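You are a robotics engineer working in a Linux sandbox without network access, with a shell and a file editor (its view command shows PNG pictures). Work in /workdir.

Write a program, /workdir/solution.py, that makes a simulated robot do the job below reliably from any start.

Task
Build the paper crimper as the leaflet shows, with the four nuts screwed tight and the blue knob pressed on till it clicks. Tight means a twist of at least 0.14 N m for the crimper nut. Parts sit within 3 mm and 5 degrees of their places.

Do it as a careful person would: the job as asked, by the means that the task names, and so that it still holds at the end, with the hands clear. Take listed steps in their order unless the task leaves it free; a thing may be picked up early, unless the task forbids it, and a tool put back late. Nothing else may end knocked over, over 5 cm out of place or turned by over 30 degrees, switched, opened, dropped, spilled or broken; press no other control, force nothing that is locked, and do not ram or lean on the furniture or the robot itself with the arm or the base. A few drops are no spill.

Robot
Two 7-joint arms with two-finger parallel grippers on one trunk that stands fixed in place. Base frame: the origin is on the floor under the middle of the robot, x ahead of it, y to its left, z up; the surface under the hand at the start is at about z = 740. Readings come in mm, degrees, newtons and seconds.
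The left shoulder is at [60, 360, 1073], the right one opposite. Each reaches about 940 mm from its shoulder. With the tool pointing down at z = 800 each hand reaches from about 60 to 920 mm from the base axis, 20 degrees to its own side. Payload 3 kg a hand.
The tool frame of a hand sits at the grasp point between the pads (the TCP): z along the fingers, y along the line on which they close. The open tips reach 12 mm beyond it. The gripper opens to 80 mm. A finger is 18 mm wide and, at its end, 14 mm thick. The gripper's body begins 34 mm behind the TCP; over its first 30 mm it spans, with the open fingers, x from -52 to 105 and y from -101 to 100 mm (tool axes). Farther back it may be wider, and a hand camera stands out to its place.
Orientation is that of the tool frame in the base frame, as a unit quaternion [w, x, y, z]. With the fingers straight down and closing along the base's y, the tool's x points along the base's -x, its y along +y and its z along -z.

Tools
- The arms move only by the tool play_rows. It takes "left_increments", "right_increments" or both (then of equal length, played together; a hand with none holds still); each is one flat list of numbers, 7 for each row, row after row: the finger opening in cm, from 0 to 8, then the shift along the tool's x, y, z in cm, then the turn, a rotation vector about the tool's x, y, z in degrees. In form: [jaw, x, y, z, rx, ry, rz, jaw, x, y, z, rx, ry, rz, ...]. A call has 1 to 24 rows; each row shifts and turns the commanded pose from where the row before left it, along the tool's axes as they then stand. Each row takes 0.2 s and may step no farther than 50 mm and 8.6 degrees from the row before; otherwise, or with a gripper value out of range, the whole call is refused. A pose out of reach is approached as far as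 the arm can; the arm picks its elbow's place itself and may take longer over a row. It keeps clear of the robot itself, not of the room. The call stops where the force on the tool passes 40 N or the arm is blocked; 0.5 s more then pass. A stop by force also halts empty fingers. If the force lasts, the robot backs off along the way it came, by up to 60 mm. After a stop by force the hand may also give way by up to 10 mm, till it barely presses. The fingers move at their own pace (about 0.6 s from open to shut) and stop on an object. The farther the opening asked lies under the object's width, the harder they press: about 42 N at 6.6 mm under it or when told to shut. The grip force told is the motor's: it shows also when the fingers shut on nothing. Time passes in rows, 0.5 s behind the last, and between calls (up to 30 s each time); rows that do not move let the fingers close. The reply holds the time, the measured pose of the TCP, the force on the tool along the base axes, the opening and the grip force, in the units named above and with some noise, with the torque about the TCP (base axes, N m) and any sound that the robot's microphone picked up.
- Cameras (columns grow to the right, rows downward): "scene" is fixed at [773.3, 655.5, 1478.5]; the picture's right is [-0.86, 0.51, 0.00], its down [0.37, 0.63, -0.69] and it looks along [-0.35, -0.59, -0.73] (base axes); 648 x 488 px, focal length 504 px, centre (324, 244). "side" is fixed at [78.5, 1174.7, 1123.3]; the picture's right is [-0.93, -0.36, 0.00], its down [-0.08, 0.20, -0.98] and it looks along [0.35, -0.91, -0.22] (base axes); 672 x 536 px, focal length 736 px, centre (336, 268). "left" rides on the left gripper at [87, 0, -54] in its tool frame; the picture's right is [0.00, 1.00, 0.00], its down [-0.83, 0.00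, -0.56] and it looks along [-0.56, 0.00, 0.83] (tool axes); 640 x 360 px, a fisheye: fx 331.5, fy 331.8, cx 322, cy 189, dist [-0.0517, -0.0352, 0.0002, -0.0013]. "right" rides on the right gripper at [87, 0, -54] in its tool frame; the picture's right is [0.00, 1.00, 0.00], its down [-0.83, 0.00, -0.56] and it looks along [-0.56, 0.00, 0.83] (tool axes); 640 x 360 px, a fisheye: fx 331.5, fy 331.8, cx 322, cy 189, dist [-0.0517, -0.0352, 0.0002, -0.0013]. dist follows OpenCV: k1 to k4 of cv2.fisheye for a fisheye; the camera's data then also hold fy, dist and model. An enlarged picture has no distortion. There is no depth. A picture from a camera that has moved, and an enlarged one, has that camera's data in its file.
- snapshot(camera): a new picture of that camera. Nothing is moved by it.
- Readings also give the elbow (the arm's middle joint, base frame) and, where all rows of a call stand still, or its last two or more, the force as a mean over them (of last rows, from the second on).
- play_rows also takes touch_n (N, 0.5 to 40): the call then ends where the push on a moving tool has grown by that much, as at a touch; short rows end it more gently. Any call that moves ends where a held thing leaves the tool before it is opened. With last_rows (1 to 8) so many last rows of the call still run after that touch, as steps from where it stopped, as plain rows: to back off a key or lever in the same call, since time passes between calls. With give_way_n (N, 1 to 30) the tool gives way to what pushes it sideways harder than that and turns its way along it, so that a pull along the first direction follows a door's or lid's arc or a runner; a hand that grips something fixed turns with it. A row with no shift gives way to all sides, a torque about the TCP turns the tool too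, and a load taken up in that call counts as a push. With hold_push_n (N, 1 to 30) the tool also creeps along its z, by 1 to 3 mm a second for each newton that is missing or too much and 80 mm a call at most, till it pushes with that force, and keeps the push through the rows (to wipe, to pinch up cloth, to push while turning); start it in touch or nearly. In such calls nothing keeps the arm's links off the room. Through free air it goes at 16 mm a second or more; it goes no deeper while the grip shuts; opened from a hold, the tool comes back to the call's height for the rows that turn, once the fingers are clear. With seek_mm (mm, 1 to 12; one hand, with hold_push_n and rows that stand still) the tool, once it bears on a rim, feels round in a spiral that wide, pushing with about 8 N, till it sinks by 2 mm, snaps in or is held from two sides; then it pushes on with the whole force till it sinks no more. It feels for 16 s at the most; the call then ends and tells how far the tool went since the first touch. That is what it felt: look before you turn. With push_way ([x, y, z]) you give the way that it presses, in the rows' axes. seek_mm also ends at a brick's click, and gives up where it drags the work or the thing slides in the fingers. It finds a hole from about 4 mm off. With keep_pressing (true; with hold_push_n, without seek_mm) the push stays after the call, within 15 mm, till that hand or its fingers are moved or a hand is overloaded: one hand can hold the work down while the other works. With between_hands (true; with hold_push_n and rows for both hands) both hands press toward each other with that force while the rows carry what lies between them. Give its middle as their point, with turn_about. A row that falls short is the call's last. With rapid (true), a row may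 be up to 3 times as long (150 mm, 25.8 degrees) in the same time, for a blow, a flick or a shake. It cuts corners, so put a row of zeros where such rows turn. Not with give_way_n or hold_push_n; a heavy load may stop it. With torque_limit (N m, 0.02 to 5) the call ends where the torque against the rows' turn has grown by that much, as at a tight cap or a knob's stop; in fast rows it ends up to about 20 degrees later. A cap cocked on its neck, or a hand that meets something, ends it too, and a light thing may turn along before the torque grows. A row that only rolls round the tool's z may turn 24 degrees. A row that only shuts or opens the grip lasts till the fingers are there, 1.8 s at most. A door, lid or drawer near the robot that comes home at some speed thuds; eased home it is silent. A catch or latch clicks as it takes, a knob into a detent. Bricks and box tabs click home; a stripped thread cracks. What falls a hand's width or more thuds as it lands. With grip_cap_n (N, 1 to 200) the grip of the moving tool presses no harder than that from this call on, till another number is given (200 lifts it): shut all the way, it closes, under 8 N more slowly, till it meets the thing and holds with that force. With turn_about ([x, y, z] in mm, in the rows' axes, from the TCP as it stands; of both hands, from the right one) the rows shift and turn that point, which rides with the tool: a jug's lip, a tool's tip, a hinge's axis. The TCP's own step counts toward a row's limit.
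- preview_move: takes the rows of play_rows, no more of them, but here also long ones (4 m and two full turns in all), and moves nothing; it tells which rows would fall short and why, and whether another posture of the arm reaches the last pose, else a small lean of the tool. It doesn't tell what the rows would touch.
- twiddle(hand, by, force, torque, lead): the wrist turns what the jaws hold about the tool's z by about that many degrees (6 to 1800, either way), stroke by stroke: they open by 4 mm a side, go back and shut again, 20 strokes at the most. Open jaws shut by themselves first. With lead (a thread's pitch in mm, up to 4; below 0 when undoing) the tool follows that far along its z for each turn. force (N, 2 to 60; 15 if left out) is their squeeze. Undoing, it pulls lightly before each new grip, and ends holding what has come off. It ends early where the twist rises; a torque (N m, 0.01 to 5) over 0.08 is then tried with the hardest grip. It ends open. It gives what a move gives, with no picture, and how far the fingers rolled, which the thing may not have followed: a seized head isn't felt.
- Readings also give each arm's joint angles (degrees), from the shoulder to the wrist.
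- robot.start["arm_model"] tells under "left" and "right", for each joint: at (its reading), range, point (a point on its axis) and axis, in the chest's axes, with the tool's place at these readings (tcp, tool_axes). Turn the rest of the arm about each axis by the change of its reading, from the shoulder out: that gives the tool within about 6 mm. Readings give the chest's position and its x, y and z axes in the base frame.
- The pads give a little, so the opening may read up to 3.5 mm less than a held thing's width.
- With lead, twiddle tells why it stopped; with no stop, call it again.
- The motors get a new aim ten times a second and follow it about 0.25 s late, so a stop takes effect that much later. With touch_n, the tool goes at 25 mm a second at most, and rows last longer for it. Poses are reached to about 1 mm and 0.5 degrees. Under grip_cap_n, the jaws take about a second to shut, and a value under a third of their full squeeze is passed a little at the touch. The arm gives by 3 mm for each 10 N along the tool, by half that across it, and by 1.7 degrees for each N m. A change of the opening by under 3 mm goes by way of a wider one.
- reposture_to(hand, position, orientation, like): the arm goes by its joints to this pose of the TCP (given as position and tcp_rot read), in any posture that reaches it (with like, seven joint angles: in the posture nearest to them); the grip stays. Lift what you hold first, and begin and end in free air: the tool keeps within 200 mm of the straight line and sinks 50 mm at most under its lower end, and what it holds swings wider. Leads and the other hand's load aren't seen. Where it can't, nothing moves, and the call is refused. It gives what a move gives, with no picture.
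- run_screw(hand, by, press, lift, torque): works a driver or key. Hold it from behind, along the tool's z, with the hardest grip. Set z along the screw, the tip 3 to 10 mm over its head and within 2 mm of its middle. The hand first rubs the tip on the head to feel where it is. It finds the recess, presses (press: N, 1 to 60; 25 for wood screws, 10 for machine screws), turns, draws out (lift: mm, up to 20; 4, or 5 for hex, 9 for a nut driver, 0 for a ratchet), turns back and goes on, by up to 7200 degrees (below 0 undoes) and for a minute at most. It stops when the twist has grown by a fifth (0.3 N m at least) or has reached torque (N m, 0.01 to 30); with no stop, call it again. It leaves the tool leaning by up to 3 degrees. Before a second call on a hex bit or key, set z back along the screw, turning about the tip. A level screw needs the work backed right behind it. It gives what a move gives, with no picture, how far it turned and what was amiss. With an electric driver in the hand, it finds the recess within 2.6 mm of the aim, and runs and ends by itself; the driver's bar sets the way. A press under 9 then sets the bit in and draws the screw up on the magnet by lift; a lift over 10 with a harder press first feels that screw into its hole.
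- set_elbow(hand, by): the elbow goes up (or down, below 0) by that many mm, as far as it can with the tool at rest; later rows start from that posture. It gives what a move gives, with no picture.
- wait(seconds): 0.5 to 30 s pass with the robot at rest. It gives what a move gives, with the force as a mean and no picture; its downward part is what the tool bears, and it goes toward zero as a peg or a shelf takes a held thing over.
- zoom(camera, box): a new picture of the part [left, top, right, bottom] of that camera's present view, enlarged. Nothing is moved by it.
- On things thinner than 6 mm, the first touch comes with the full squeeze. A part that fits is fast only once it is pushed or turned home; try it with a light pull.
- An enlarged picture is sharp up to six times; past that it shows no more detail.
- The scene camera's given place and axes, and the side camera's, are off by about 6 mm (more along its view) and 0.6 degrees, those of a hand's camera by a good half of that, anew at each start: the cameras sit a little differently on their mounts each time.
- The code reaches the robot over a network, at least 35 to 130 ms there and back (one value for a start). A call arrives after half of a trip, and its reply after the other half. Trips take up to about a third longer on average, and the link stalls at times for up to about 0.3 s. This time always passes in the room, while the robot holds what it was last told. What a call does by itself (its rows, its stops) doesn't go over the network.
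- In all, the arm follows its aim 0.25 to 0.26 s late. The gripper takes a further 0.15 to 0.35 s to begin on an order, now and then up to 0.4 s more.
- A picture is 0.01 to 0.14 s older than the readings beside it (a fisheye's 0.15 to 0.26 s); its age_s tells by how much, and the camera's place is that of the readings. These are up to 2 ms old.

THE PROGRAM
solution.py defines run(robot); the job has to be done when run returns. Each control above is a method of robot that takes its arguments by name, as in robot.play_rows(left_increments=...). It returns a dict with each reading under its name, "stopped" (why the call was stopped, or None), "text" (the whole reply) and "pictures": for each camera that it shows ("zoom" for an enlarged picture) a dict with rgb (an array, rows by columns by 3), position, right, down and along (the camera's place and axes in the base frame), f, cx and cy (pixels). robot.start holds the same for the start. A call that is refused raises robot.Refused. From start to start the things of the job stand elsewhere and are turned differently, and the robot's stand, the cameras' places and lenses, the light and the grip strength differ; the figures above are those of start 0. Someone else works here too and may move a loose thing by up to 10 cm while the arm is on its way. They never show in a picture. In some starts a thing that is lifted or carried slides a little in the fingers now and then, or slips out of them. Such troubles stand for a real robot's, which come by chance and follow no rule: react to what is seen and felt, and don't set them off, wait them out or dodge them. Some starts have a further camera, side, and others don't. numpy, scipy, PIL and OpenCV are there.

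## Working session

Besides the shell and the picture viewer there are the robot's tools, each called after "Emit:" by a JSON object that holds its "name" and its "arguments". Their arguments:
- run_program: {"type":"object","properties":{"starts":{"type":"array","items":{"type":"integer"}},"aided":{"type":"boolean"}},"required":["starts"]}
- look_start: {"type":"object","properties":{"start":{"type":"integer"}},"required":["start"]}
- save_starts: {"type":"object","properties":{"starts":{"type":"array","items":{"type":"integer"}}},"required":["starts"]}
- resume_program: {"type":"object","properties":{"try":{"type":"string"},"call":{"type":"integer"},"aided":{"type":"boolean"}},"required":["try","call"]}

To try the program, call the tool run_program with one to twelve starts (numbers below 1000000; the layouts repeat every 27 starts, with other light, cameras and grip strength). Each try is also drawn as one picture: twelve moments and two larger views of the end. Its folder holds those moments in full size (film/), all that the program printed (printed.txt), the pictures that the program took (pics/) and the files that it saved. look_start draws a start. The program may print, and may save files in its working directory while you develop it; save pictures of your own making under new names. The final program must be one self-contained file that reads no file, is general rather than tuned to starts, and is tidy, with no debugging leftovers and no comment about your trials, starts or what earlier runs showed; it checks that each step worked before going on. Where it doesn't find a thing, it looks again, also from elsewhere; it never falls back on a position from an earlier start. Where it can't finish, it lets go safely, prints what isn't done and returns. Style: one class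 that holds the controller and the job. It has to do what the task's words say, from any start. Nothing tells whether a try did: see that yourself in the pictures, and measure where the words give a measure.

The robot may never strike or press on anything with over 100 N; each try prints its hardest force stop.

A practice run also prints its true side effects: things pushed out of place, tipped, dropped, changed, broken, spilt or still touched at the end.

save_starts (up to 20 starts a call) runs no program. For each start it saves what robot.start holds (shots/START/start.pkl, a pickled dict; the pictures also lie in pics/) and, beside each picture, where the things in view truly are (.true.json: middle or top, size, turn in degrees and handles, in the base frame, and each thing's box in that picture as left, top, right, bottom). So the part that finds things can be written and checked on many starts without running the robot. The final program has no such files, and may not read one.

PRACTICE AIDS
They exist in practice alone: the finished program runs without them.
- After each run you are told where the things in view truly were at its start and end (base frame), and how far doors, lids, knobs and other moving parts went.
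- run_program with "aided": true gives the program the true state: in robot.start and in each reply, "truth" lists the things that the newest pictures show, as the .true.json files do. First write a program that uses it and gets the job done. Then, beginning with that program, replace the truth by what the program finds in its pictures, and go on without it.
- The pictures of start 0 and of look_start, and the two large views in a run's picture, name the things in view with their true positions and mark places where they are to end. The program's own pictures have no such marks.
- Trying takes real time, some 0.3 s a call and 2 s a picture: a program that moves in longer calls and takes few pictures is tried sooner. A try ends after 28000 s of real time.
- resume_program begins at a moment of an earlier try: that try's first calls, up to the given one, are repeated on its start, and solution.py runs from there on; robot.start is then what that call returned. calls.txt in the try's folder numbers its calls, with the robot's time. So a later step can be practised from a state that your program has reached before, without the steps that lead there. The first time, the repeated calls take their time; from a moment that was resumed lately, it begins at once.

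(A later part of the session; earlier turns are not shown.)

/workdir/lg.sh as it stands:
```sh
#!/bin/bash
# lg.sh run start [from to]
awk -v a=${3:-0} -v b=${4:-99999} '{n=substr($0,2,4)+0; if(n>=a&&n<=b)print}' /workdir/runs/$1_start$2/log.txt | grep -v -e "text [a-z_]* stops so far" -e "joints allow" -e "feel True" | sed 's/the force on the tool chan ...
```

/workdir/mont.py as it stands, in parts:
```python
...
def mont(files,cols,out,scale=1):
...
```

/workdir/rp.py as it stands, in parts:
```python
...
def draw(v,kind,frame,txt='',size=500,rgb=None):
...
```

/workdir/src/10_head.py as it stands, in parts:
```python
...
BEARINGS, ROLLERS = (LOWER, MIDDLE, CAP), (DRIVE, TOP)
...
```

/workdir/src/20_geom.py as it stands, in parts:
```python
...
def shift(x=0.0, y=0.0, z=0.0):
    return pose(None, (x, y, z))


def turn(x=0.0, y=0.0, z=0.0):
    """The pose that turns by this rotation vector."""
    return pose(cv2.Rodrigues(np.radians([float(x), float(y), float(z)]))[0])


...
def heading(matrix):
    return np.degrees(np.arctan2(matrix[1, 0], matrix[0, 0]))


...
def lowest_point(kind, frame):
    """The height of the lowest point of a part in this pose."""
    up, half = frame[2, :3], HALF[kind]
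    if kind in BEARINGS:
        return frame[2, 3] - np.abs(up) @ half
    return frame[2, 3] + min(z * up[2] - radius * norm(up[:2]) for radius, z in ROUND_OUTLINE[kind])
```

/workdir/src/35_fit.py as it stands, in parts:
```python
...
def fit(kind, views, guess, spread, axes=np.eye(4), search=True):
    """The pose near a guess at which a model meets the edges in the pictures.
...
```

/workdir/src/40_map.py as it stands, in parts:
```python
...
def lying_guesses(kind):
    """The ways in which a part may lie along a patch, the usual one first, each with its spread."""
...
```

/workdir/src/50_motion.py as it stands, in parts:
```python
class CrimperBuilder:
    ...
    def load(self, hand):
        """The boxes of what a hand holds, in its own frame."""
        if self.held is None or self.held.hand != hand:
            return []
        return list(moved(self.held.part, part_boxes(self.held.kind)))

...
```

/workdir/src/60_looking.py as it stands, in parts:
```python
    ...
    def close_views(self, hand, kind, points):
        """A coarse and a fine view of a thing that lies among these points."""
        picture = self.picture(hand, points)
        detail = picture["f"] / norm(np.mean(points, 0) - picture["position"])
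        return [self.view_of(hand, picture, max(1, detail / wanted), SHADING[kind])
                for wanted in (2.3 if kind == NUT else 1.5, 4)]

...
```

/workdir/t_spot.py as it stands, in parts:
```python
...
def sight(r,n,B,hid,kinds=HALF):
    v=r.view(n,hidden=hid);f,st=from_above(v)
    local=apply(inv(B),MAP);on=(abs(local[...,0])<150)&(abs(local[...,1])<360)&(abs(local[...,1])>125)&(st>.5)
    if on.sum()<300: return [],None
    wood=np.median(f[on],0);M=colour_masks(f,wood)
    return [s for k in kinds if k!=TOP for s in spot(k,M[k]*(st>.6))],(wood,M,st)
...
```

```bash
cd /workdir; ./lg.sh 022 126 443 512 | cut -c1-220; ls runs/022_start126 | grep "^i" | tr '\n' ' '; cat rp.py; cat src/35_fit.py
```

```text
[ 443 505.1] measure right bearing cap sc 0.69 d [-0.7 0.1 -2.5] r [ 0. -0.1 -0.1] -> [497.8 -91.2 821.1] head 0.1 lean 0.1 | err [-0.2 -0.2 -0.9] tyaw 90.0 ttilt 0
[ 443 505.1] height_in -0.5
[ 443 505.1] STEP fill bearing cap cpu 22 wall 855
[ 453 512.3] lying score 0.80 off 0.8
[ 453 512.3] inspect bearing cap [315. -15.] sc 0.89 -> [313.9 -26.1 748. ] head 88.5 lean 90.0 | err [-0.1 -0.1 -0. ] tyaw 47.0 ttilt 90
[ 453 512.3] choose none 0.1s
[ 455 512.3] choose right w 70 cost 1.53 pick [305.2 -25.8 756.7 178.6 -1.5 -44.9 0. ] place [ 385.9 -156. 769. 120.1 26. 15. -0. ] SPOT 0.1s
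[ 463 524.8] measure right bearing cap sc 0.62 d [ 0.5 -0.3 0. ] r [0. 0.2 0.2] -> [314.4 -26.4 748. ] head 88.7 lean 89.8 | err [ 0.4 -0.4 0. ] tyaw 47.0 ttilt 90
[ 469 533.0] picked gap 69.2
[ 474 543.0] stopped: stopped in row 13 (right hand): the force on the tool changed by as mu at [ 387. -156.8 768.8] F [ 0.4 -0.6 1.3]
[ 474 543.0] feel False off [0.4 0.5 4.6] rot [0. 0. 0.2] F [ 0.4 -0.6 1.3]
[ 474 543.0] let_go gap 69.2 part [ 383.2 -150.2 759. ] head 30.3 lean 14.9 | err [ 0.2 -0.2 -0. ] tyaw 120.0 ttilt 15
[ 486 554.1] lying score 0.81 off 1.3
[ 486 554.1] inspect bearing cap [ 382.8 -150.7] sc 1.10 -> [ 384.2 -151.7 756.7] head 29.7 lean 0.5 | err [ 0.2 0.3 -0.3] tyaw 120.0 ttilt 0
[ 488 554.1] choose right w 16 cost 0.09 pick [ 384.2 -151.7 765.7 29.7 -0.5 -0. 0. ] place [498.2 32.6 830.6 0.2 -0. 0. 0. ] seat 0.0s
[ 492 558.6] measure right bearing cap sc 0.82 d [-0. -0. 0.2] r [0. 0.4 0.1] -> [ 384.1 -151.7 756.9] head 29.8 lean 0.7 | err [ 0.1 0.3 -0.1] tyaw 120.0 ttilt 0
[ 498 567.4] picked gap 15.5
[ 503 572.2] measure right base sc 0.68 d [-0.3 -0. 0. ] r [0. 0. 0.] -> [498.1 -29.4 748.6] head 0.2 lean 0.0 | err [ 0.1 0.6 -0.4] tyaw -90.0 ttilt 0
[ 504 572.2] measure right bearing cap sc 0.81 d [ 0.6 0.1 -0.4] r [-0. -0.7 0.1] -> [499.5 31.7 871. ] head 0.3 lean 0.9 | err [ 0.5 -0.3 -1. ] tyaw 90.0 ttilt 1
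[ 509 578.6] let_go gap 15.5 part [497.6 32.8 831.1] head 0.4 lean 0.2 | err [ 0.6 -0.2 -0.9] tyaw 91.0 ttilt 0
i0113.pkl i0157.pkl i0217.pkl i0265.pkl i0315.pkl i0362.pkl i0409.pkl i0453.pkl i0486.pkl i0530.pkl i0618.pkl i0715.pkl i0805.pkl i0898.pkl """Offline replay of logged measurements."""
import pickle,glob,os,time,sys,json
exec(''.join(open(f).read() for f in sorted(glob.glob('/workdir/src/[1-8]*.py'))))
from mont import mont
np.set_printoptions(precision=1,suppress=True,linewidth=200)
NAMES={NUT:"crimper nut",KNOB:"winding knob",BASE:"crimper base"}
class M(CrimperBuilder):
    def __init__(s,f):
        s.m=m=SimpleNamespace(**pickle.load(open(f,'rb'))); s.f=f
        s.pic=dict(m.pic,rgb=cv2.imdecode(m.png,1)); s.mount={m.hand:m.mount}
    def tool(s,h): return s.m.tool
    def gap(s,h): return s.m.gap
    def picture(s,h,points=None): return s.pic
    def redo(s,guess=None,spread=None):
        m=s.m; return s.measure(m.hand,m.kind,m.guess if guess is None else guess,m.spread if spread is None else spread,m.axes,m.hidden)
    def err(s,frame):
        m=s.m; p=apply(frame,(0,0,49 if m.kind==BASE else -13 if m.kind==DRIVE else 0))
        c=[t for t in m.truth if t['name']==NAMES.get(m.kind,m.kind)]
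        if not c: return np.full(3,np.nan),{}
        t=min(c,key=lambda t:norm(t['centre']-p)); return p-t['centre'],t
def draw(v,kind,frame,txt='',size=500,rgb=None):
    im=np.exp(v.features@inv(FEATURE_MIX*np.float32([SHADING.get(kind,1),1,1])))-15
    im=np.uint8(255*(np.clip(im,0,255)/255)**.6*(.6+.4*v.open[...,None]))[:,:,::-1]
    k=size/max(im.shape[:2]); im=cv2.resize(im,None,fx=k,fy=k).copy()
    px,ac,sh=outline(MODELS[kind],v,frame[None])
    for p,a in zip(px[0][sh[0]],ac[0][sh[0]]):
        t=a[::-1]*(1,-1)*2
        cv2.line(im,tuple(map(int,((p+.5)*k-t)*16-8)),tuple(map(int,((p+.5)*k+t)*16-8)),(0,255,0),1,cv2.LINE_AA,4)
    cv2.putText(im,txt,(3,14),0,0.45,(255,255,255),1,cv2.LINE_AA)
    return im
class Pics(CrimperBuilder):
    """Pictures of a run, as views."""
    def __init__(s,d):
        s.d=d; s.mount={}; s.off={}
        for f in sorted(glob.glob(d+'/m*.pkl')):
            m=pickle.load(open(f,'rb')); s.mount[m['hand']]=m['mount']; s.off[m['hand']]=m['pic']['position']-(m['tool']@MOUNT)[:3,3]; s.truth=m['truth']
    def load_pic(s,name,hand,gap=80):
        s.pic=json.load(open(f'{s.d}/pics/{name}.json')); s.pic['rgb']=cv2.imread(f'{s.d}/pics/{name}.png')[:,:,::-1].copy()
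        R=(camera_of(s.pic)@inv(MOUNT))[:3,:3]; s.T=pose(R,s.pic['position']-R@MOUNT[:3,3]-s.off[hand]); s.g=gap; return s.pic
    def tool(s,h): return s.T
    def gap(s,h): return s.g
    def picture(s,h,points=None): return s.pic


# ---------------------------------------------------------------- edge models
# An edge sample is a 5 x 3 array: its point, its direction, the normals of the two faces that meet
# there and, for the outline of a cylinder, the signed radius by which it stands off the axis.

def straight(start, end, *faces, radius=0.0, spacing=3.5):
    start, end = np.array(start, float), np.array(end, float)
    count = max(2, round(norm(end - start) / spacing))
    return [(start + (end - start) * (i + 0.5) / count, unit(end - start), faces[0], faces[-1], (radius, 0, 0))
            for i in range(count)]


def ring(centre, radius, face, count, side=None, turns=1.0, first=X, lobes=0.0):
    """Samples of a circle on a face. It is seen from one more side too: from outside, unless another is given."""
    def point(angle):
        outward = np.cos(angle) * first + np.sin(angle) * np.cross(face, first)
        return centre + outward * (radius + lobes * np.cos(12 * angle)), outward

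    return [(point(a)[0], unit(point(a + 0.01)[0] - point(a - 0.01)[0]), face, point(a)[1] if side is None else side,
             0 * X) for a in 2 * np.pi * turns * (np.arange(count) + 0.5) / count]


def flanks(start, end, radius, spacing=3.5):
    return [edge for side in (1, -1) for edge in straight(start, end, 0 * X, radius=side * radius, spacing=spacing)]


def rectangle(x, y, z, spacing):
    return [edge for side in (1, -1) for edge in
            straight((side * x, -y, z), (side * x, y, z), Z, spacing=spacing)
            + straight((-x, side * y, z), (x, side * y, z), Z, spacing=spacing)]


def bearing_edges(kind):
    (length, width, height), edges = np.subtract(HALF[kind], BEVEL), []
    for a, b in product((1, -1), repeat=2):
        face, notched = b * HALF[kind][2], b in NOTCHED_FACES[kind]
        edges += straight((a * length, b * width, -height), (a * length, b * width, height), a * X, b * Y)
        edges += straight((a * length, -width, b * height), (a * length, width, b * height), a * X, b * Z)
        edges += ring(np.array([a * POST_X, 0, face]), 3.65, b * Z, 14, side=b * Z)
        for end in (1, -1):
            edges += straight((end * 5.5 * notched, a * width, b * height), (end * length, a * width, b * height),
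                              a * Y, b * Z, spacing=5)
        if notched:
            edges += straight((a * 5.5, -width, face), (a * 5.5, width, face), b * Z, spacing=2.5)
            edges += ring(np.array([0, a * width, face]), 5.5, a * Y, 10, side=b * Z, turns=0.5, first=a * b * X)
    return edges


def roller_edges(kind):
    def collar(z, radius, count):
        return [(point, along, out, out, 0 * X) for point, along, _, out, _ in ring(z * Z, radius, Z, count)]

    edges = collar(43, 12.9, 40) + flanks(-51 * Z, 51 * Z, 13.4, spacing=10)
    for end, tip in zip((-1, 1), SHAFT_ENDS[kind]):
        edges += ring(53.3 * end * Z, 12.9, end * Z, 40) + collar(53.4 * end, 5, 24)
        edges += flanks(55 * end * Z, (tip - 2 * end) * Z, 5, spacing=2.5) + ring(tip * Z, 4.6, end * Z, 18)
    return edges


def base_edges():
    edges = rectangle(47.6, 81.6, PLATE_TOP - 0.4, 9)
    for x, y in POSTS:
        edges += ring(np.array([x, y, POST_TOP]), 2.05, Z, 12, side=Z)
        edges += flanks((x, y, POST_TOP - 16), (x, y, POST_TOP - 1.5), 2.93, spacing=2.5)
    return edges


def edge_model(edges, discs=()):
    """Edge samples, and the discs (radius, z) that hide what lies behind them."""
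    return SimpleNamespace(edges=np.array(edges, np.float32).transpose(1, 0, 2), discs=discs)


MODELS = {kind: edge_model(bearing_edges(kind)) for kind in BEARINGS}
MODELS.update({kind: edge_model(roller_edges(kind), [(12, 53.3), (12, -53.3)]) for kind in ROLLERS})
MODELS[NUT] = edge_model(
    ring(7.5 * Z, 10.95, Z, 44) + ring(-2.5 * Z, 10.95, -Z, 32) + ring(-7.5 * Z, 6.6, -Z, 24)
    + ring(7.5 * Z, 3.15, Z, 20, side=Z) + ring(-7.5 * Z, 3.15, -Z, 20, side=-Z)
    + flanks(-2.5 * Z, 7.5 * Z, 11, spacing=1.5) + flanks(-7.5 * Z, -2.5 * Z, 7, spacing=1.2), [(11, -2.5)])
MODELS[KNOB] = edge_model(
    ring(15.5 * Z, 19.9, Z, 72, lobes=0.7) + ring(-0.5 * Z, 19.9, -Z, 72, lobes=0.7) + ring(-15.5 * Z, 10, -Z, 32)
    + flanks(-15.5 * Z, -0.5 * Z, 10, spacing=1.5) + flanks(-0.5 * Z, 15.5 * Z, 20.3, spacing=1.5), [(20.5, -0.5)])
MODELS[BASE] = edge_model(base_edges())
MODELS[BOARD] = edge_model(rectangle(160, 370, 0, 12))
MODELS[LEAFLET] = edge_model([edge for y in (210, -210) for edge in
                              straight((0, y, 0), (124, y, 265), LEAFLET_SLOPE[:3, 2], spacing=6)])


# ---------------------------------------------------------------- fitting a model to pictures

def sample(image, pixels, border=cv2.BORDER_CONSTANT):
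    return cv2.remap(image, np.float32(pixels), None, cv2.INTER_LINEAR, borderMode=border)


def outline(model, view, frames):
    """For each pose and edge sample: its pixel, the direction across the edge there, and whether it shows."""
    points, directions, first, second, radii = model.edges
    into = (inv(view.camera) @ frames).astype(np.float32)
    rotations, offsets = into[:, :3, :3].transpose(0, 2, 1), into[:, None, :3, 3]
    sight = -offsets @ into[:, :3, :3] - points
    points = points + radii[:, :1] * unit(np.cross(directions, sight))
    facing_us = np.maximum((first * sight).sum(2), (second * sight).sum(2)) > 0.08 * norm(offsets, axis=2)
    shows = facing_us | (radii[:, 0] != 0)
    for radius, z in model.discs:
        along = (z - points[..., 2:]) / (sight[..., 2:] + 1e-6)
        shows &= (along[..., 0] < 0.002) | (norm((points + along * sight)[..., :2], axis=2) > radius)
    pixels = to_pixels(view.lens, points @ rotations + offsets)
    ahead = to_pixels(view.lens, (points + directions) @ rotations + offsets) - pixels
    return pixels, unit(ahead[..., ::-1] * (1, -1)), shows & (sample(view.open, pixels) > 0.9)


def agreement(field, pixels, across):
    """How well the picture's edges run the model's way at these pixels, up to about 1."""
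    values = sample(field, pixels)
    return values[..., 0] * (across[..., 0] ** 2 - across[..., 1] ** 2) + 2 * values[..., 1] * across.prod(-1)


def nearest_edges(view, pixels, across, reach):
    """How far across its own direction each sample finds an edge in the picture, and how clear that is."""
    steps = np.arange(-reach - 1, reach + 1.1, 0.5)
    scan = pixels[:, None] + steps[:, None] * across[:, None]
    profile = sum(sample(view.features, scan + aside * across[:, None, ::-1] * (1, -1), cv2.BORDER_REPLICATE)
                  for aside in (-1.3, 0, 1.3)) / 3
    slope = norm(profile[:, 2:] - profile[:, :-2], axis=2)
    before, here, after = slope[:, :-2], slope[:, 1:-1], slope[:, 2:]
    distance = steps[2:-2] + np.clip(0.25 * (before - after) / np.minimum(before - 2 * here + after, -1e-6), -0.5, 0.5)
    merit = np.where((here >= before) & (here > after), np.sqrt(here) * np.exp(-(distance / reach) ** 2), 0)
    best = np.arange(len(pixels)), merit.argmax(1)
    return distance[best], (merit[best] > 0) * here[best] ** 2 / (here[best] ** 2 + FAINT_EDGE ** 2)


def fit(kind, views, guess, spread, axes=np.eye(4), search=True):
    """The pose near a guess at which a model meets the edges in the pictures.

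    The spread tells how far the guess may be off: three shifts and three turns, in the given axes.
    The score is the share of the model's edges that were met; the evidence compares one model with another.
    """
    model, spread, random = MODELS[kind], np.array(spread, float), np.random.default_rng(0)
    pivot = pose(axes[:3, :3], guess[:3, 3])
    expected = 0.8 * sum(outline(model, view, guess[None])[2].sum() for view in views)

    def frames(changes):
        steps = np.tile(np.eye(4), (len(changes), 1, 1))
        steps[:, :3, :3] = Rotation.from_rotvec(changes[:, 3:] * spread[3:], degrees=True).as_matrix()
        steps[:, :3, 3] = changes[:, :3] * spread[:3]
        return pivot @ steps @ inv(pivot) @ guess

    def rate(changes, blur):
        total = count = 0
        for view in views:
            pixels, across, shows = outline(sparse, view, frames(changes))
            total = total + (agreement(view.fields[blur], pixels, across) * shows).sum(1)
            count = count + shows.sum(1)
        return total / (np.maximum(count, expected / 2) + 5) - 0.002 * (changes ** 2).sum(1)

    def refine(change):
        for reach in (5, 4, 3, 2.5, 2, 2):
            slopes, misses, weights = [], [], []
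            for view in views:
                pixels, across, shows = outline(model, view, frames(change + np.r_[[np.zeros(6)], 0.01 * np.eye(6)]))
                if shows[0].any():
                    pixels, across = pixels[:, shows[0]], across[0, shows[0]]
                    miss, clear = nearest_edges(view, pixels[0], across, reach)
                    aligned = agreement(view.fields[0], pixels[:1] + miss[:, None] * across, across)[0] > 0
                    slopes += list(((pixels[1:] - pixels[0]) * across).sum(2).T / 0.01)
                    misses += list(miss)
                    weights += list(clear * aligned / (1 + (2 * miss / reach) ** 2) ** 2)
            if len(misses) < 10:
                return SimpleNamespace(frame=guess, met=0, score=0.0, evidence=-np.inf)
            weighted = np.array(slopes).T * weights / 4
            change = change + np.linalg.solve(weighted @ slopes + np.eye(6), weighted @ misses - change)
        met, count = np.sum(weights), max(len(weights), expected)
        return SimpleNamespace(frame=frames(change[None])[0], met=met, score=met / count,
                               evidence=met - 0.3 * count - change @ change / 4)

    best, sparse = np.zeros((1, 6)), SimpleNamespace(edges=model.edges[:, ::2], discs=model.discs)
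    starts = [best[0]]
    for scatter, blur in SEARCH_STAGES if search else ():
        changes = np.r_[best, best[random.integers(len(best), size=200)] + scatter * random.normal(size=(200, 6))]
        best = changes[np.argsort(-rate(changes, blur))[:10]]
        starts = [starts[0], best[0]]
    return max(map(refine, starts), key=lambda found: found.evidence)


def calibrated(fits, base):
    """The camera mount and the base pose that best explain fits of the base from several tool poses."""
    marks = np.array([(x * grow, y * grow, z) for x, y in POSTS for grow, z in ((1, POST_TOP), (1.4, PLATE_TOP))])
    sights = [unit(apply(inv(found.view.camera) @ found.frame, marks)) for found in fits]

    def unpack(values):
        return MOUNT @ shift(*values[:3]) @ turn(*values[3:6]), base @ shift(*values[6:9]) @ turn(z=values[9])

    def misses(values):
        mount, frame = unpack(values)
        expected = [unit(apply(inv(found.view.tool @ mount) @ frame, marks)) for found in fits]
        return np.r_[1000 * np.ravel(np.subtract(expected, sights)), values / (4, 4, 6, 0.6, 0.6, 0.6, 20, 20, 10, 5)]

    solution = least_squares(misses, np.zeros(10), loss="soft_l1")
    if np.median(abs(solution.fun)) > 2:
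        raise RuntimeError("the pictures of the base do not agree")
    return unpack(solution.x)
```

```bash
cd /workdir; cat src/30_view.py; cat > t_ev.py <<'EOF'
"""Evidence of the lying hypotheses for logged inspections."""
from rp import *
class I(CrimperBuilder):
    def __init__(s,f):
        s.m=SimpleNamespace(**pickle.load(open(f,'rb'))); s.views=[]
        shots=[x for x in s.m.shots]
        for x in (shots[-3],shots[-1]):
            s.x=x; s.mount={x['hand']:x['mount']}; s.pic=dict(x['pic'],rgb=cv2.imdecode(x['png'],1))
            s.views.append(s.close_views(x['hand'],s.m.kind,s.m.patch[None,:3,3]))
    def tool(s,h): return s.x['tool']
    def gap(s,h): return s.x['gap']
    def picture(s,h,points=None): return s.pic
    def fits(s,level=0):
        m=s.m; out=[]
        for lying, spread in lying_guesses(m.kind):
            guess = m.patch @ lying
            rise = m.ground + 6 * (m.kind in ROLLERS) - lowest_point(m.kind, guess)
            guess = shift(*m.sight[:2] / m.sight[2] * (rise + 4), rise) @ guess
            out.append(fit(m.kind, [v[level] for v in s.views], guess, spread, m.patch))
        return out
if __name__=='__main__':
    i=I(sys.argv[1]); F=i.fits()
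    for f in F: print(round(f.evidence,1),round(f.score,2),f.frame[:3,3],f.frame[:3,2])
    mont([draw(v[1],i.m.kind,f.frame,f'{f.evidence:.0f}',400) for v in i.views for f in F[:4]],'v/a.png',4) if 0 else None
    ims=[[draw(v[1],i.m.kind,f.frame,f'{f.evidence:.0f}',380) for f in F[:4]] for v in i.views]
    cv2.imwrite('v/a.png',np.vstack([np.hstack([cv2.resize(x,(380,380)) for x in r]) for r in ims]))
EOF
python t_ev.py runs/022_start126/i0453.pkl
```

```text
# ---------------------------------------------------------------- pictures

def to_pixels(lens, points):
    """Where points, given in the camera's axes, lie in its picture."""
    flat, depth = points[..., :2], np.maximum(points[..., 2:], 1)
    if "dist" not in lens:
        return flat / depth * lens["f"] + (lens["cx"] - 0.5, lens["cy"] - 0.5)
    angle = np.arctan2(norm(flat, axis=-1, keepdims=True), depth)
    angle = angle * np.polyval([*lens["dist"][::-1], 1], angle ** 2)
    return unit(flat) * angle * (lens["f"], lens["fy"]) + (lens["cx"] - 0.5, lens["cy"] - 0.5)


def camera_of(picture):
    axes = np.stack([picture["right"], picture["down"], picture["along"]], 1)
    return pose(Rotation.from_matrix(axes).as_matrix(), picture["position"])


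def make_view(picture, tool, mount, grain=1.0, shading=1.0):
    """A picture made ready for measuring, shrunk by its grain."""
    rgb = cv2.resize(picture["rgb"], None, fx=1 / grain, fy=1 / grain, interpolation=cv2.INTER_AREA)
    lens = {key: picture[key] / grain for key in ("f", "fy", "cx", "cy") if key in picture}
    mask = np.ones(rgb.shape[:2], np.float32)
    if "dist" in picture:
        lens["dist"] = picture["dist"]
        rows, columns = np.indices(mask.shape)
        mask[np.hypot(columns - lens["cx"], rows - lens["cy"]) > 0.9 * lens["f"]] = 0
    features = np.log(cv2.GaussianBlur(np.float32(rgb), (0, 0), 0.7) + 15) @ (FEATURE_MIX * np.float32([shading, 1, 1]))
    dy, dx = np.gradient(features, axis=(0, 1))
    field = np.dstack([(dx * dx - dy * dy).sum(2), 2 * (dx * dy).sum(2)])
    field /= (dx * dx + dy * dy).sum(2, keepdims=True) + FAINT_EDGE ** 2
    fields = {blur: cv2.GaussianBlur(field, (0, 0), blur + 0.6) * (1 + blur / 4) for blur in (0, 2, 5)}
    return SimpleNamespace(tool=tool, camera=tool @ mount, lens=lens, features=features, fields=fields,
                           open=cv2.erode(mask, np.ones((5, 5)), borderValue=0))


def without(view, boxes):
    """The view with these boxes masked out."""
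    mask = np.ones_like(view.open)
    for points in corners(boxes):
        between = points[:, None, None] + np.linspace(0, 0.5, 3)[:, None] * (points[:, None] - points[:, None, None])
        pixels = to_pixels(view.lens, apply(inv(view.camera), between.reshape(-1, 3)))
        cv2.fillConvexPoly(mask, cv2.convexHull(np.int32(np.clip(pixels, -9000, 9000))), 0)
    return SimpleNamespace(**{**vars(view), "open": view.open * cv2.erode(mask, np.ones((5, 5)))})
43.5 0.53 [313.9 -26.1 747.9] [0. 0. 1.]
54.5 0.54 [313.9 -26.1 747.9] [ 1. -0.  0.]
39.0 0.47 [313.9 -26.1 747.9] [-0. -0. -1.]
91.6 0.79 [313.9 -26.1 748. ] [-1.  0.  0.]
```

View /workdir/v/a.png

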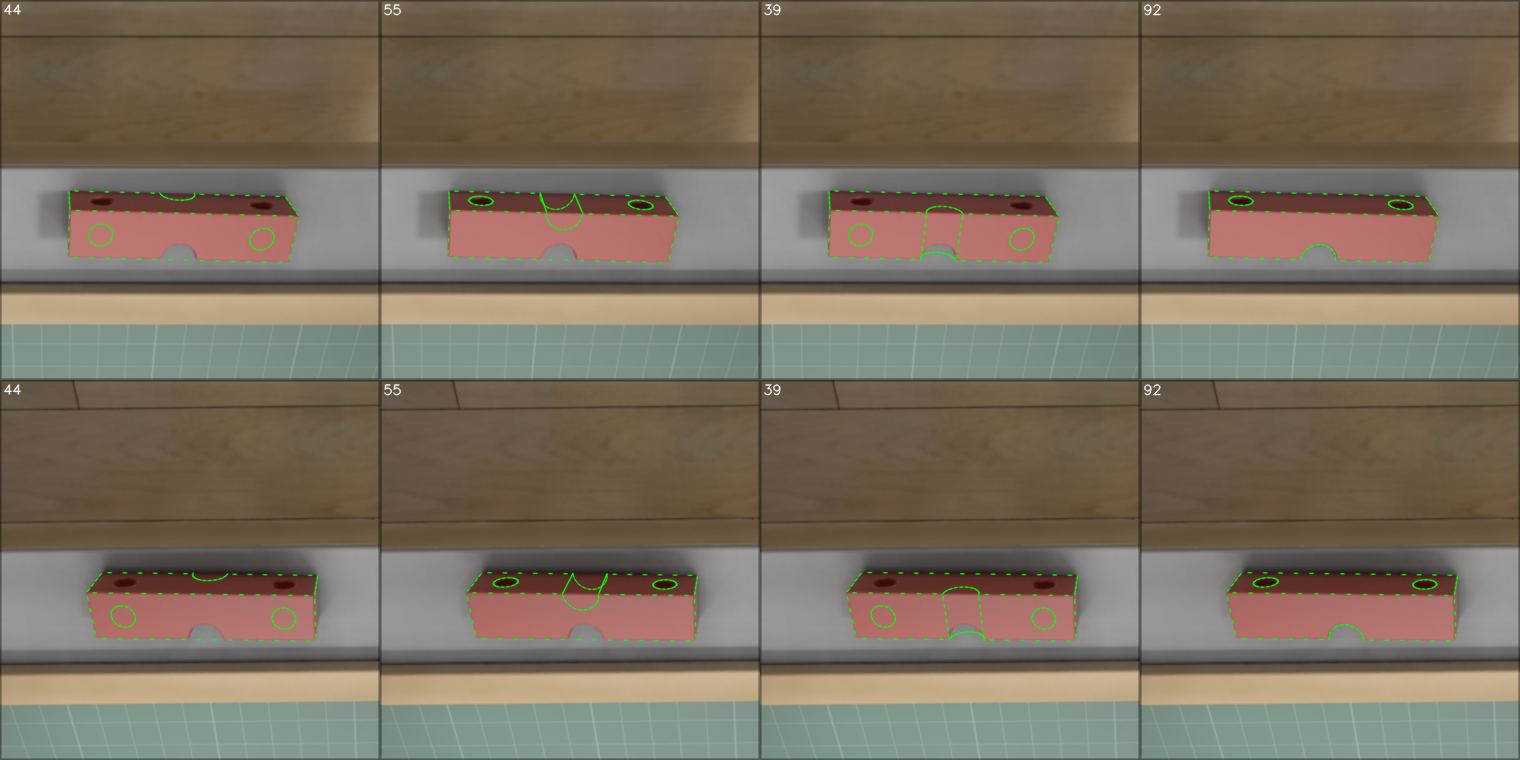

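```bash
cd /workdir; awk '{printf "%s:%d:%s ", $1, $2, substr($4,1,2)} END {print ""}' runs/021_start116/calls.txt | tr ' ' '\n' | awk -F: '$2>1600' | awk -F: '{if (NR%12==1) printf "\n[%s %s] ", $1, $2; printf "%s ", $3}' | head -40
cat > diag.py <<'EOF'
import pickle
def run(robot):
    pickle.dump(robot.start, open("start.pkl","wb"))
    print(robot.start["text"][:1500])
    for cam in ("left","right","scene"):
        robot.snapshot(camera=cam)
EOF
cp diag.py solution.py
```

```text
[997 1601] pl pl pl pl tw pl pl pl pl pl zo zo 
[1009 1639] pl pl pl pl pl pl pl pl pl pl pl pl 
[1021 1652] pl pl pl pl pl pl pl pl pl pl pl pl 
[1033 1663] pr pl pl sn zo pl pl pl sn zo pr pr 
[1045 1676] pl pl re pl pl pl zo pl pl pl pl pl 
[1057 1690] pl pl pl pl pl pl pl pl sn pl pl sn 
[1069 1705] pl pl pl sn pl pl sn pl re pl sn pl 
[1081 1719] pl pl sn pl pl re pr pl pl pl pl sn 
[1093 1739] zo pl pl sn zo pr pr pl pl pl re pl 
[1105 1757] pl zo pl pl pl pl pl pl pl pl pl pl 
[1117 1775] re pl pl pl sn pl pl pl sn pl pl pl 
[1129 1784] sn pl pl pl sn pl re pl sn pl pl sn 
[1141 1802] pl re pl pl pl sn pl pl sn pl pl pl 
[1153 1814] pl sn pl pl pl sn pl re pl sn pl pl 
[1165 1824] sn pl re pl pl pl pl sn pl pl pl sn 
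[1177 1841] pl pl pl sn pl pl sn pl re pl sn pl 
[1189 1854] pl pl sn pl pl re pl pl sn pl pl pl 
[1201 1871] sn pl pl pl sn pl pl sn pl re pl pl 
[1213 1884] sn pl pl pl sn pl re pl pl pl sn pl 
[1225 1902] pl sn pl re pl pl sn pl pl pl sn pl 
[1237 1914] re pl sn pl pl sn pl re pl pl pl pl 
[1249 1930] sn pl pl pl sn pl pl pl pl sn pl pl 
[1261 1942] sn pl re pl sn pl pl pl sn pl pl re 
[1273 1962] pl pl pl sn pl pl sn pl pl pl pl sn 
[1285 1972] pl pl sn pl re pl sn pl pl pl sn pl 
[1297 1991] re pl pl re pl sn pl pl sn pl re pl 
[1309 2003] pl pl sn pl pl sn pl re pl pl pl sn 
[1321 2014] pl pl sn pl re pl pl pl pl sn pl pl 
[1333 2033] pl sn pl pl pl pl sn pl pl sn pl re 
[1345 2046] pl sn pl pl pl sn pl pl re pr pl pl 
[1357 2069] pl pl sn zo pl pl pl sn zo pl pl sn 
[1369 2082] pl pl pl sn pl pl pl sn pl pl sn pl 
[1381 2094] re pl sn pl pl sn pl re pl pl pl sn 
[1393 2115] pl pl pl sn pl pl pl pl sn pl pl pl 
[1405 2124] sn pl re pl sn pl pl sn pl re pl pl 
[1417 2142] pl sn pl pl pl sn pl pl pl sn pl pl 
[1429 2152] sn pl re pl pl sn pl pl pl sn pl pl 
[1441 2172] re pl pl sn pl pl pl sn pl pl pl pl 
[1453 2184] sn pl pl pl sn pl re pl sn pl pl sn 
```

Emit:
{"name": "resume_program", "arguments": {"try": "021_start126", "call": 442, "aided": true}}

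```text
start 126: the program ran to its end; ended at 525 s after 3 calls; force stops 0; side effects: none; picture: runs/023_start126/film.png
truly, at the start (base frame, mm): lower bearing middle [394.0, 133.0, 761.0], turned -98.0 degrees; lower bearing middle [522.0, 377.0, 748.0], turned 47.0 degrees; drive roller middle [388.0, -278.0, 768.0], turned -177.0 degrees; middle bearing middle [602.0, 11.0, 762.0], turned 40.0 degrees; middle bearing middle [638.0, 241.0, 762.0], turned 171.0 degrees; top roller middle [458.0, -265.0, 768.0], turned -179.0 degrees; bearing cap middle [373.0, 260.0, 757.0], turned 119.0 degrees; bearing cap middle [314.0, -26.0, 748.0], turned 47.0 degrees; crimper nut middle [413.0, 27.0, 756.0], turned 92.0 degrees; crimper nut middle [507.0, 190.0, 756.0], turned -37.0 degrees; crimper nut middle [444.0, 238.0, 756.0], turned 126.0 degrees; crimper nut middle [703.0, 216.0, 747.0], turned 113.0 degrees; winding knob middle [478.0, 95.0, 764.0], turned 141.0 degrees; paper crimper leaflet middle [758.0, -30.0, 873.0], turned -90.0 degrees; crimper base middle [498.0, -30.0, 798.0], turned -90.0 degrees; paper crimper board middle [498.0, -30.0, 755.0], turned -90.0 degrees
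truly, at the end (base frame, mm): lower bearing middle [498.0, -92.0, 775.0], turned 89.0 degrees; lower bearing middle [498.0, 33.0, 775.0], turned 90.0 degrees; drive roller middle [498.0, -42.0, 787.0], turned -177.0 degrees; middle bearing middle [499.0, -92.0, 800.0], turned -90.0 degrees; middle bearing middle [499.0, 33.0, 800.0], turned -90.0 degrees; top roller middle [499.0, -30.0, 814.0], turned -178.0 degrees; bearing cap middle [498.0, -92.0, 822.0], turned 90.0 degrees; bearing cap middle [314.0, -26.0, 748.0], turned 47.0 degrees; crimper nut middle [413.0, 27.0, 756.0], turned 92.0 degrees; crimper nut middle [507.0, 190.0, 756.0], turned -37.0 degrees; crimper nut middle [444.0, 238.0, 756.0], turned 126.0 degrees; crimper nut middle [703.0, 216.0, 747.0], turned 113.0 degrees; winding knob middle [478.0, 95.0, 764.0], turned 141.0 degrees; crimper base middle [498.0, -30.0, 798.0], turned -90.0 degrees; paper crimper board middle [498.0, -30.0, 755.0], turned -90.0 degrees
3.67 times; it has an f, cx and cy of its own
```

```bash
cd /workdir; ls runs/023_start126 runs/023_start126/pics | head -30; ls runs/023_start126/pics | wc -l; cat runs/023_start126/printed.txt | cut -c1-300 | head -20
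```

```text
runs/023_start126:
calls.txt
film
film.png
pics
printed.txt
solution.py
start.pkl

runs/023_start126/pics:
489_zoom.json
489_zoom.png
490_left.json
490_left.png
491_right.json
491_right.png
492_scene.json
492_scene.png
8
3.67 times; it has an f, cx and cy of its own
```

```bash
cd /workdir; cat > t_ev2.py <<'EOF'
from t_ev import *
i=I('runs/022_start126/i0453.pkl')
for x in i.m.shots: print(x['hand'], x['tool'][:3,3], x['pic']['position'], x['pic']['f'], x['pic']['along']*100)
st=pickle.load(open('runs/023_start126/start.pkl','rb'))
print(st.keys()); p=st['pictures']['zoom']; print(p['position'],p['f'],np.array(p['along'])*100,p['rgb'].shape)
print({k:v for k,v in st.items() if 'position' in k})
print(i.m.patch[:3,3],i.m.sight,i.m.ground)
EOF
python t_ev2.py
```

```text
right [303.5 -62.3 914.3] [215.9 -62.6 968.9] 331.5 [ 56.   -0.1 -82.8]
right [303.5 -62.3 914.3] [215.9 -62.6 968.8] 1222.3 [ 56.   -0.1 -82.8]
right [298.7  31.6 916.2] [211.3  32.  970.3] 331.5 [ 56.    0.1 -82.8]
right [298.7  31.6 916.2] [211.3  32.  970.4] 1233.9 [ 56.    0.1 -82.8]
dict_keys(['stopped', 'text', 't', 'left_position', 'left_tcp_rot', 'left_force', 'left_wrist_torque', 'left_finger_gap', 'left_grasp_force', 'left_joint angles', 'left_elbow', 'right_position', 'right_tcp_rot', 'right_force', 'right_wrist_torque', 'right_finger_gap', 'right_grasp_force', 'right_joint angles', 'right_elbow', 'chest position', 'chest axes', '3.67 times; it has an f, cx and cy of its own', 'truth', 'pictures', 'arm_model'])
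[214.3  33.3 971.8] 1217.1 [ 55.7   0.3 -83. ] (640, 640, 3)
{'left_position': [398.7, 479.0, 1021.0], 'right_position': [301.7, 33.6, 916.9], 'chest position': [0.1, -0.1, 1073.1]}
[307. -23. 762.] [ 0.4 -0.2 -0.9] 739.5575517360737
```

View /workdir/runs/023_start126/pics/489_zoom.png

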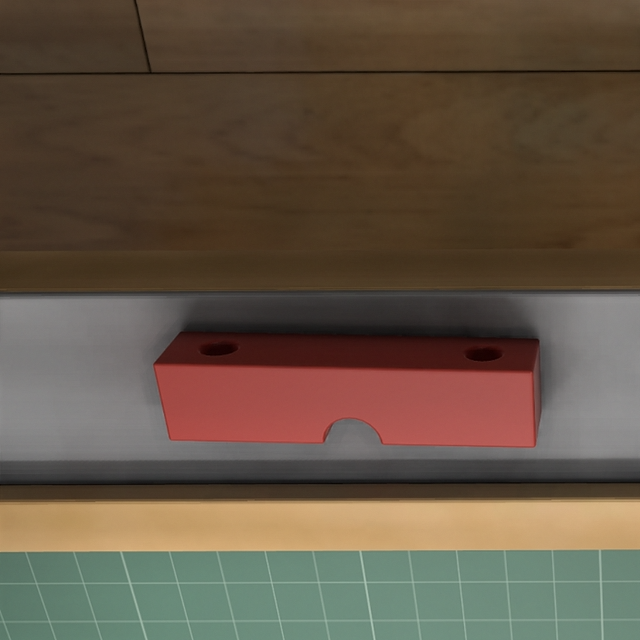

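```bash
cd /workdir; cat > t_ev3.py <<'EOF'
from t_ev import *
i=I('runs/022_start126/i0453.pkl'); p0=i.m.patch.copy(); rng=np.random.default_rng(1)
print(heading(p0))
for k in range(30):
    i.m.patch=shift(*rng.uniform(-4,4,2).round(),0)@p0@turn(z=rng.choice([-12,0,12]))
    F=i.fits(); print(i.m.patch[:2,3],round(heading(i.m.patch)),[round(f.evidence) for f in F], 'WRONG' if np.argmax([f.evidence for f in F])!=3 else '')
EOF
time python t_ev3.py; ls runs/*/i*.pkl | wc -l; ls runs/*/m*.pkl | wc -l
```

```text
84.0
[307. -19.] 72 [42, -34, 37, 92] 
[311. -25.] 72 [43, 52, 38, 9] WRONG
[306. -20.] 72 [42, 55, 37, 91] 
[307. -27.] 84 [43, 53, 39, 91] 
[309. -23.] 96 [43, 56, 39, 91] 
[309. -25.] 72 [43, -19, 38, 90] 
[307. -26.] 84 [43, 56, 39, 91] 
[305. -25.] 84 [43, -7, 39, 92] 
[309. -25.] 84 [44, 56, 39, 93] 
[311. -19.] 84 [43, 41, 39, 91] 
[309. -23.] 96 [43, 56, 39, 91] 
[304. -19.] 72 [42, -5, 37, 91] 
[307. -26.] 84 [43, 56, 39, 91] 
[309. -22.] 84 [43, 55, 39, 92] 
[310. -27.] 96 [43, 15, 38, 91] 
[307. -27.] 84 [43, 53, 39, 91] 
[308. -20.] 72 [42, -34, 38, 31] WRONG
[305. -20.] 84 [43, 56, 39, 45] WRONG
[307. -23.] 96 [43, 55, 39, 91] 
[304. -20.] 96 [43, -26, 38, 91] 
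[308. -21.] 96 [43, 56, 39, 91] 
[309. -25.] 72 [43, -19, 38, 90] 
[304. -20.] 96 [43, -26, 38, 91] 
[310. -23.] 96 [43, -21, 39, 37] WRONG
[305. -27.] 96 [43, 55, 39, 92] 
[309. -20.] 84 [44, -9, 39, 92] 
[305. -25.] 96 [43, -28, 39, 91] 
[309. -19.] 84 [43, -28, 39, 91] 
[304. -23.] 84 [43, -6, 39, 92] 
[306. -22.] 96 [43, 56, 39, 91] 
680
5030
real	0m7.931s
user	0m7.915s
sys	0m0.085s
```

```bash
cd /workdir; ./lg.sh 022 116 | awk '/STEP fill knob/{f=1} f' | cut -c1-220; sed -n '1033,1122p' runs/021_start116/calls.txt | awk '{printf "%s:%s:%s ", $1, $2, substr($4,1,4)}'; echo; awk '$1>=850' runs/022_start116/calls.txt | awk '{printf "%s:%s:%s ", $1, $2, substr($4,1,4)}'; cat src/20_geom.py | sed -n '1,140p'
```

```text
[ 852 1423.5] STEP fill knob cpu 41 wall 3990
[ 862 1428.9] lying score 0.65 off 8.1
[ 862 1428.9] inspect knob [ 699. -287.] sc 1.00 -> [ 686.1 -288.2 764.1] head -10.0 lean 0.8 | err [ 0.1 -0.2 0.1] tyaw 140.0 ttilt 0
[ 864 1428.9] choose right w 40 cost 0.64 pick [ 685. -290.3 775.4 65.3 31.9 -15.5 0. ] place [ 647.4 -141.6 788.9 -89.9 55. 0.1 -0. ] seat 0.1s
[ 871 1438.7] measure right knob sc 0.68 d [ 0.3 0.9 -0.4] r [ 0.3 0.5 -0.3] -> [ 686.4 -287.3 763.7] head -10.3 lean 0.6 | err [ 0.4 0.7 -0.3] tyaw 140.0 ttilt 0
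[ 877 1447.2] picked gap 40.3
[ 882 1454.0] measure right base sc 0.52 d [-0.6 0.8 0. ] r [-0. 0. 0.] -> [646.5 -29. 748.6] head 0.2 lean 0.0 | err [-0.5 1. -0.4] tyaw -90.0 ttilt 0
[ 883 1454.0] measure right knob sc 0.77 d [ 0.1 -0.5 0.6] r [ 0.7 -0. -0.3] -> [ 648.3 -158.3 878.1] head 179.4 lean 90.5 | err [0.3 0.7 0.1] tyaw -1.0 ttilt 91
[ 887 1462.9] stopped: stopped in row 15 (left hand): the force on the tool changed by as muc at [645.4 54.4 794.6] F [0.3 0.5 0.5]
[ 892 1472.0] text play_rows heard: snap
[ 892 1472.0] let_go gap 40.2 part [ 647.3 -129.6 786.3] head -179.5 lean 90.0 | err [ 0.3 0.4 -0.7] tyaw 0.0 ttilt 90
[ 898 1477.9] measure right base sc 0.53 d [-0.1 -0.6 0. ] r [-0. 0. 0.] -> [646.5 -29.6 748.6] head 0.2 lean 0.0 | err [-0.5 0.4 -0.4] tyaw -90.0 ttilt 0
[ 899 1477.9] measure right knob sc 0.74 d [0.3 1.2 0. ] r [-0.1 0.4 0. ] -> [ 647.1 -130.9 786.6] head 0.2 lean 89.9 | err [-0.9 0.1 -0.4] tyaw 0.0 ttilt 90
[ 899 1477.9] height_in 0.8
[ 899 1477.9] STEP withdraw cpu 44 wall 4147
1033:1663.4:prev 1034:1665.0:play 1035:1665.7:play 1036:1665.8:snap 1037:1666.0:zoom 1038:1667.2:play 1039:1668.0:play 1040:1668.8:play 1041:1668.8:snap 1042:1669.0:zoom 1043:1674.8:prev 1044:1674.9:prev 1045:1676.0:play 1046:1678.2:play 1047:1679.6:repo 1048:1680.8:play 1049:1681.5:play 1050:1682.2:play 1051:1682.3:zoom 1052:1683.9:play 1053:1685.7:play 1054:1687.2:play 1055:1688.8:play 1056:1689.7:play 1057:1690.5:play 1058:1692.8:play 1059:1695.6:play 1060:1696.7:play 1061:1698.9:play 1062:1700.0:play 1063:1700.8:play 1064:1701.5:play 1065:1701.6:snap 1066:1703.0:play 1067:1703.8:play 1068:1703.8:snap 1069:1705.3:play 1070:1707.2:play 1071:1708.0:play 1072:1708.0:snap 1073:1709.5:play 1074:1710.2:play 1075:1710.3:snap 1076:1713.3:play 1077:1715.7:repo 1078:1716.4:play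 1079:1716.5:snap 1080:1718.1:play 1081:1719.0:play 1082:1719.8:play 1083:1719.8:snap 1084:1729.5:play 1085:1731.3:play 1086:1732.8:repo 1087:1732.9:prev 1088:1735.8:play 1089:1736.9:play 1090:1738.4:play 1091:1739.2:play 1092:1739.2:snap 1093:1739.5:zoom 1094:1740.8:play 1095:1741.6:play 1096:1741.6:snap 1097:1742.0:zoom 1098:1748.9:prev 1099:1749.0:prev 1100:1750.2:play 1101:1752.5:play 1102:1754.6:play 1103:1756.1:repo 1104:1757.0:play 1105:1757.7:play 1106:1757.8:zoom 1107:1759.4:play 1108:1761.2:play 1109:1762.8:play 1110:1764.3:play 1111:1765.3:play 1112:1766.2:play 1113:1768.1:play 1114:1769.3:play 1115:1771.6:play 1116:1773.9:play 1117:1775.2:repo 1118:1776.2:play 1119:1777.0:play 1120:1777.7:play 1121:1777.7:snap 1122:1779.2:play 
850:1421.0:play 851:1422.6:play 852:1423.5:play 853:1423.6:prev 854:1425.2:play 855:1426.0:play 856:1426.8:play 857:1426.8:snap 858:1427.0:zoom 859:1428.1:play 860:1428.9:play 861:1428.9:snap 862:1429.1:zoom 863:1431.3:prev 864:1431.3:prev 865:1432.5:play 866:1434.6:play 867:1436.1:repo 868:1437.2:play 869:1437.9:play 870:1438.7:play 871:1438.7:zoom 872:1440.3:play 873:1442.0:play 874:1443.6:play 875:1445.4:play 876:1446.5:play 877:1447.2:play 878:1449.4:play 879:1451.7:play 880:1453.3:play 881:1454.0:play 882:1454.1:zoom 883:1454.3:zoom 884:1456.5:play 885:1458.5:play 886:1459.4:play 887:1462.9:play 888:1468.0:play 889:1469.0:play 890:1469.7:play 891:1470.5:play 892:1472.0:play 893:1473.6:play 894:1474.5:play 895:1475.4:play 896:1476.4:play 897:1477.9:play 898:1477.9:zoom 899:1478.1:zoom 900:1480.6:play 901:1482.5:play 902:1485.0:play 903:1486.7:play # ---------------------------------------------------------------- poses and boxes

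def pose(rotation=None, position=(0, 0, 0)):
    matrix = np.eye(4)
    if rotation is not None:
        matrix[:3, :3] = rotation
    matrix[:3, 3] = position
    return matrix


def shift(x=0.0, y=0.0, z=0.0):
    return pose(None, (x, y, z))


def turn(x=0.0, y=0.0, z=0.0):
    """The pose that turns by this rotation vector."""
    return pose(cv2.Rodrigues(np.radians([float(x), float(y), float(z)]))[0])


def rotation_vector(matrix):
    return Rotation.from_matrix(matrix[..., :3, :3]).as_rotvec(degrees=True)


def apply(matrix, points):
    return np.asarray(points, float) @ matrix[:3, :3].T + matrix[:3, 3]


def unit(vector):
    return vector / np.maximum(norm(vector, axis=-1, keepdims=True), 1e-9)


def lean_of(axes):
    """The angle between directions and straight up."""
    return np.degrees(np.arccos(np.clip(axes[..., 2], -1, 1)))


def apart(first, second):
    """The level distance between two poses."""
    return norm(first[:2, 3] - second[:2, 3])


def raised(matrix, height):
    return shift(z=max(0, height - matrix[2, 3])) @ matrix


def heading(matrix):
    return np.degrees(np.arctan2(matrix[1, 0], matrix[0, 0]))


def level_pose(matrix, height):
    return shift(*matrix[:2, 3], height) @ turn(z=heading(matrix))


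X, Y, Z = np.eye(3)
SHOULDER = np.array([60.0, 360.0, 1073.0])
BENDING = [0, 1, 3, 4, 5, 6]
DOWN = pose(np.diag([-1.0, 1.0, -1.0]))
MOUNT = pose(np.array([[0, -0.8270, -0.5622], [1, 0, 0], [0, -0.5622, 0.8270]]), (87, 0, -54.3))


def tool_pose(position, twist=0.0, swing=(0, 0, 0)):
    """A tool that points down, is twisted about the vertical and then swung aside."""
    return shift(*position) @ turn(*swing) @ turn(z=twist) @ DOWN


def upward(tool):
    """The steepest way up along the pads of a tool."""
    return unit(Z - tool[:3, 1] * tool[2, 1])


def azimuth(hand, position):
    """The direction in which a place lies from a shoulder."""
    away = position - SHOULDER * (1, SIDE[hand], 1)
    return np.degrees(np.arctan2(away[..., 1], away[..., 0]))


def wrist_of(hand, tools):
    """Roughly where the wrist is at tool poses, counted from the shoulder, and how far it is bent and wound."""
    along = tools[..., :3, 2]
    flange = tools[..., :3, 3] - 207 * along - SHOULDER * (1, SIDE[hand], 1)
    forearm = unit(unit(flange) - 0.8 * Z)
    hinge = np.cross(forearm, along) + 0.3 * unit(np.cross(Z, flange))
    roll = np.degrees(np.arctan2((hinge * tools[..., :3, 0]).sum(-1), (hinge * tools[..., :3, 1]).sum(-1)))
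    bend = np.degrees(np.arccos(np.clip((forearm * along).sum(-1), -1, 1)))
    return flange - 88 * unit(np.cross(along, hinge)), bend, (45 * SIDE[hand] - roll + 180) % 360 - 180


def strain(hand, tools):
    """A quick guess of how awkward tool poses are for an arm: about 0 where they are easy, over 1 where too hard."""
    wrist, bend, winding = wrist_of(hand, tools)
    stretch, cramp = (norm(wrist, axis=-1) - 420) / 300, (420 - norm(wrist[..., :2], axis=-1)) / 220
    return np.max([stretch, cramp, (58 - bend) / 45, abs(winding) / 155], axis=0) ** 4


def arm_poses(arm, postures):
    """The tool poses of an arm at some postures, with a point on each joint's axis and that axis."""
    frames, lines = shift(z=SHOULDER[2]), []
    for point, axis, angles in zip(arm["point"], arm["axis"], np.subtract(postures, arm["at"]).T):
        link = np.tile(np.eye(4), (len(angles), 1, 1))
        link[:, :3, :3] = Rotation.from_rotvec(np.outer(angles, axis), degrees=True).as_matrix()
        link[:, :3, 3] = point - link[:, :3, :3] @ point
        frames = frames @ link
        lines.append((frames @ np.r_[point, 1], frames @ np.r_[axis, 0]))
    points, axes = np.transpose(lines, (1, 2, 0, 3))[..., :3]
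    return frames @ pose(np.transpose(arm["tool_axes"]), arm["tcp"]), points, axes


def solve_arm(arm, tool, postures):
    """Bends postures till they give a tool pose, each with its own swivel of the elbow; tells how awkward they are."""
    postures, (low, high) = np.array(postures, float), np.transpose(arm["range"])
    for _ in range(25):
        tools, points, axes = arm_poses(arm, postures)
        miss = np.c_[(tool[:3, 3] - tools[:, :3, 3]) / 300, np.radians(rotation_vector(tool @ inv(tools)))]
        rates = np.dstack([np.cross(axes, tools[:, None, :3, 3] - points) / 300, axes])[:, BENDING].transpose(0, 2, 1)
        change = np.degrees(np.linalg.pinv(rates, 0.01) @ miss[..., None])[..., 0]
        postures[:, BENDING] += change / np.maximum(1, abs(change).max(1, keepdims=True) / 20)
        if abs(change).max() < 0.01:
            break
    room = np.minimum(postures - low, high - postures).min(1)
    agility = np.linalg.svd(rates, compute_uv=False)[:, -1]
    awkwardness = (0.12 / agility) ** 2 + 5 / np.maximum(room, 1e-3) + abs(postures[:, 2]) / 150
    return postures, np.where((norm(miss, axis=1) < 0.002) & (postures[:, 5] > 0), awkwardness, np.inf)


def line(start, end, step, step_angle=8.4):
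    """Poses in even steps along a straight line."""
    way, rotation = (end - start)[:3, 3], rotation_vector(inv(start) @ end)
    count = int(np.ceil(max(norm(way) / step, norm(rotation) / step_angle) - 1e-6))
    return [shift(*way * part) @ start @ turn(*rotation * part) for part in np.linspace(0, 1, count + 1)[1:]]


def sweep(arm, first, last, bow):
    """Postures a row apart from one to another; on the way the upper arm leans back by so many degrees."""
    parts = np.linspace(0, 1, 300)
    postures = first + np.outer(parts, last - first)
    postures[:, 1] -= bow * np.sin(np.pi * parts)
    tools = arm_poses(arm, postures)[0]
    steps = inv(tools[:-1]) @ tools[1:]
    lengths = np.maximum(norm(steps[:, :3, 3], axis=1) / 42, norm(rotation_vector(steps), axis=1) / 7.5)
    rows = np.r_[0, np.cumsum(lengths)]
```

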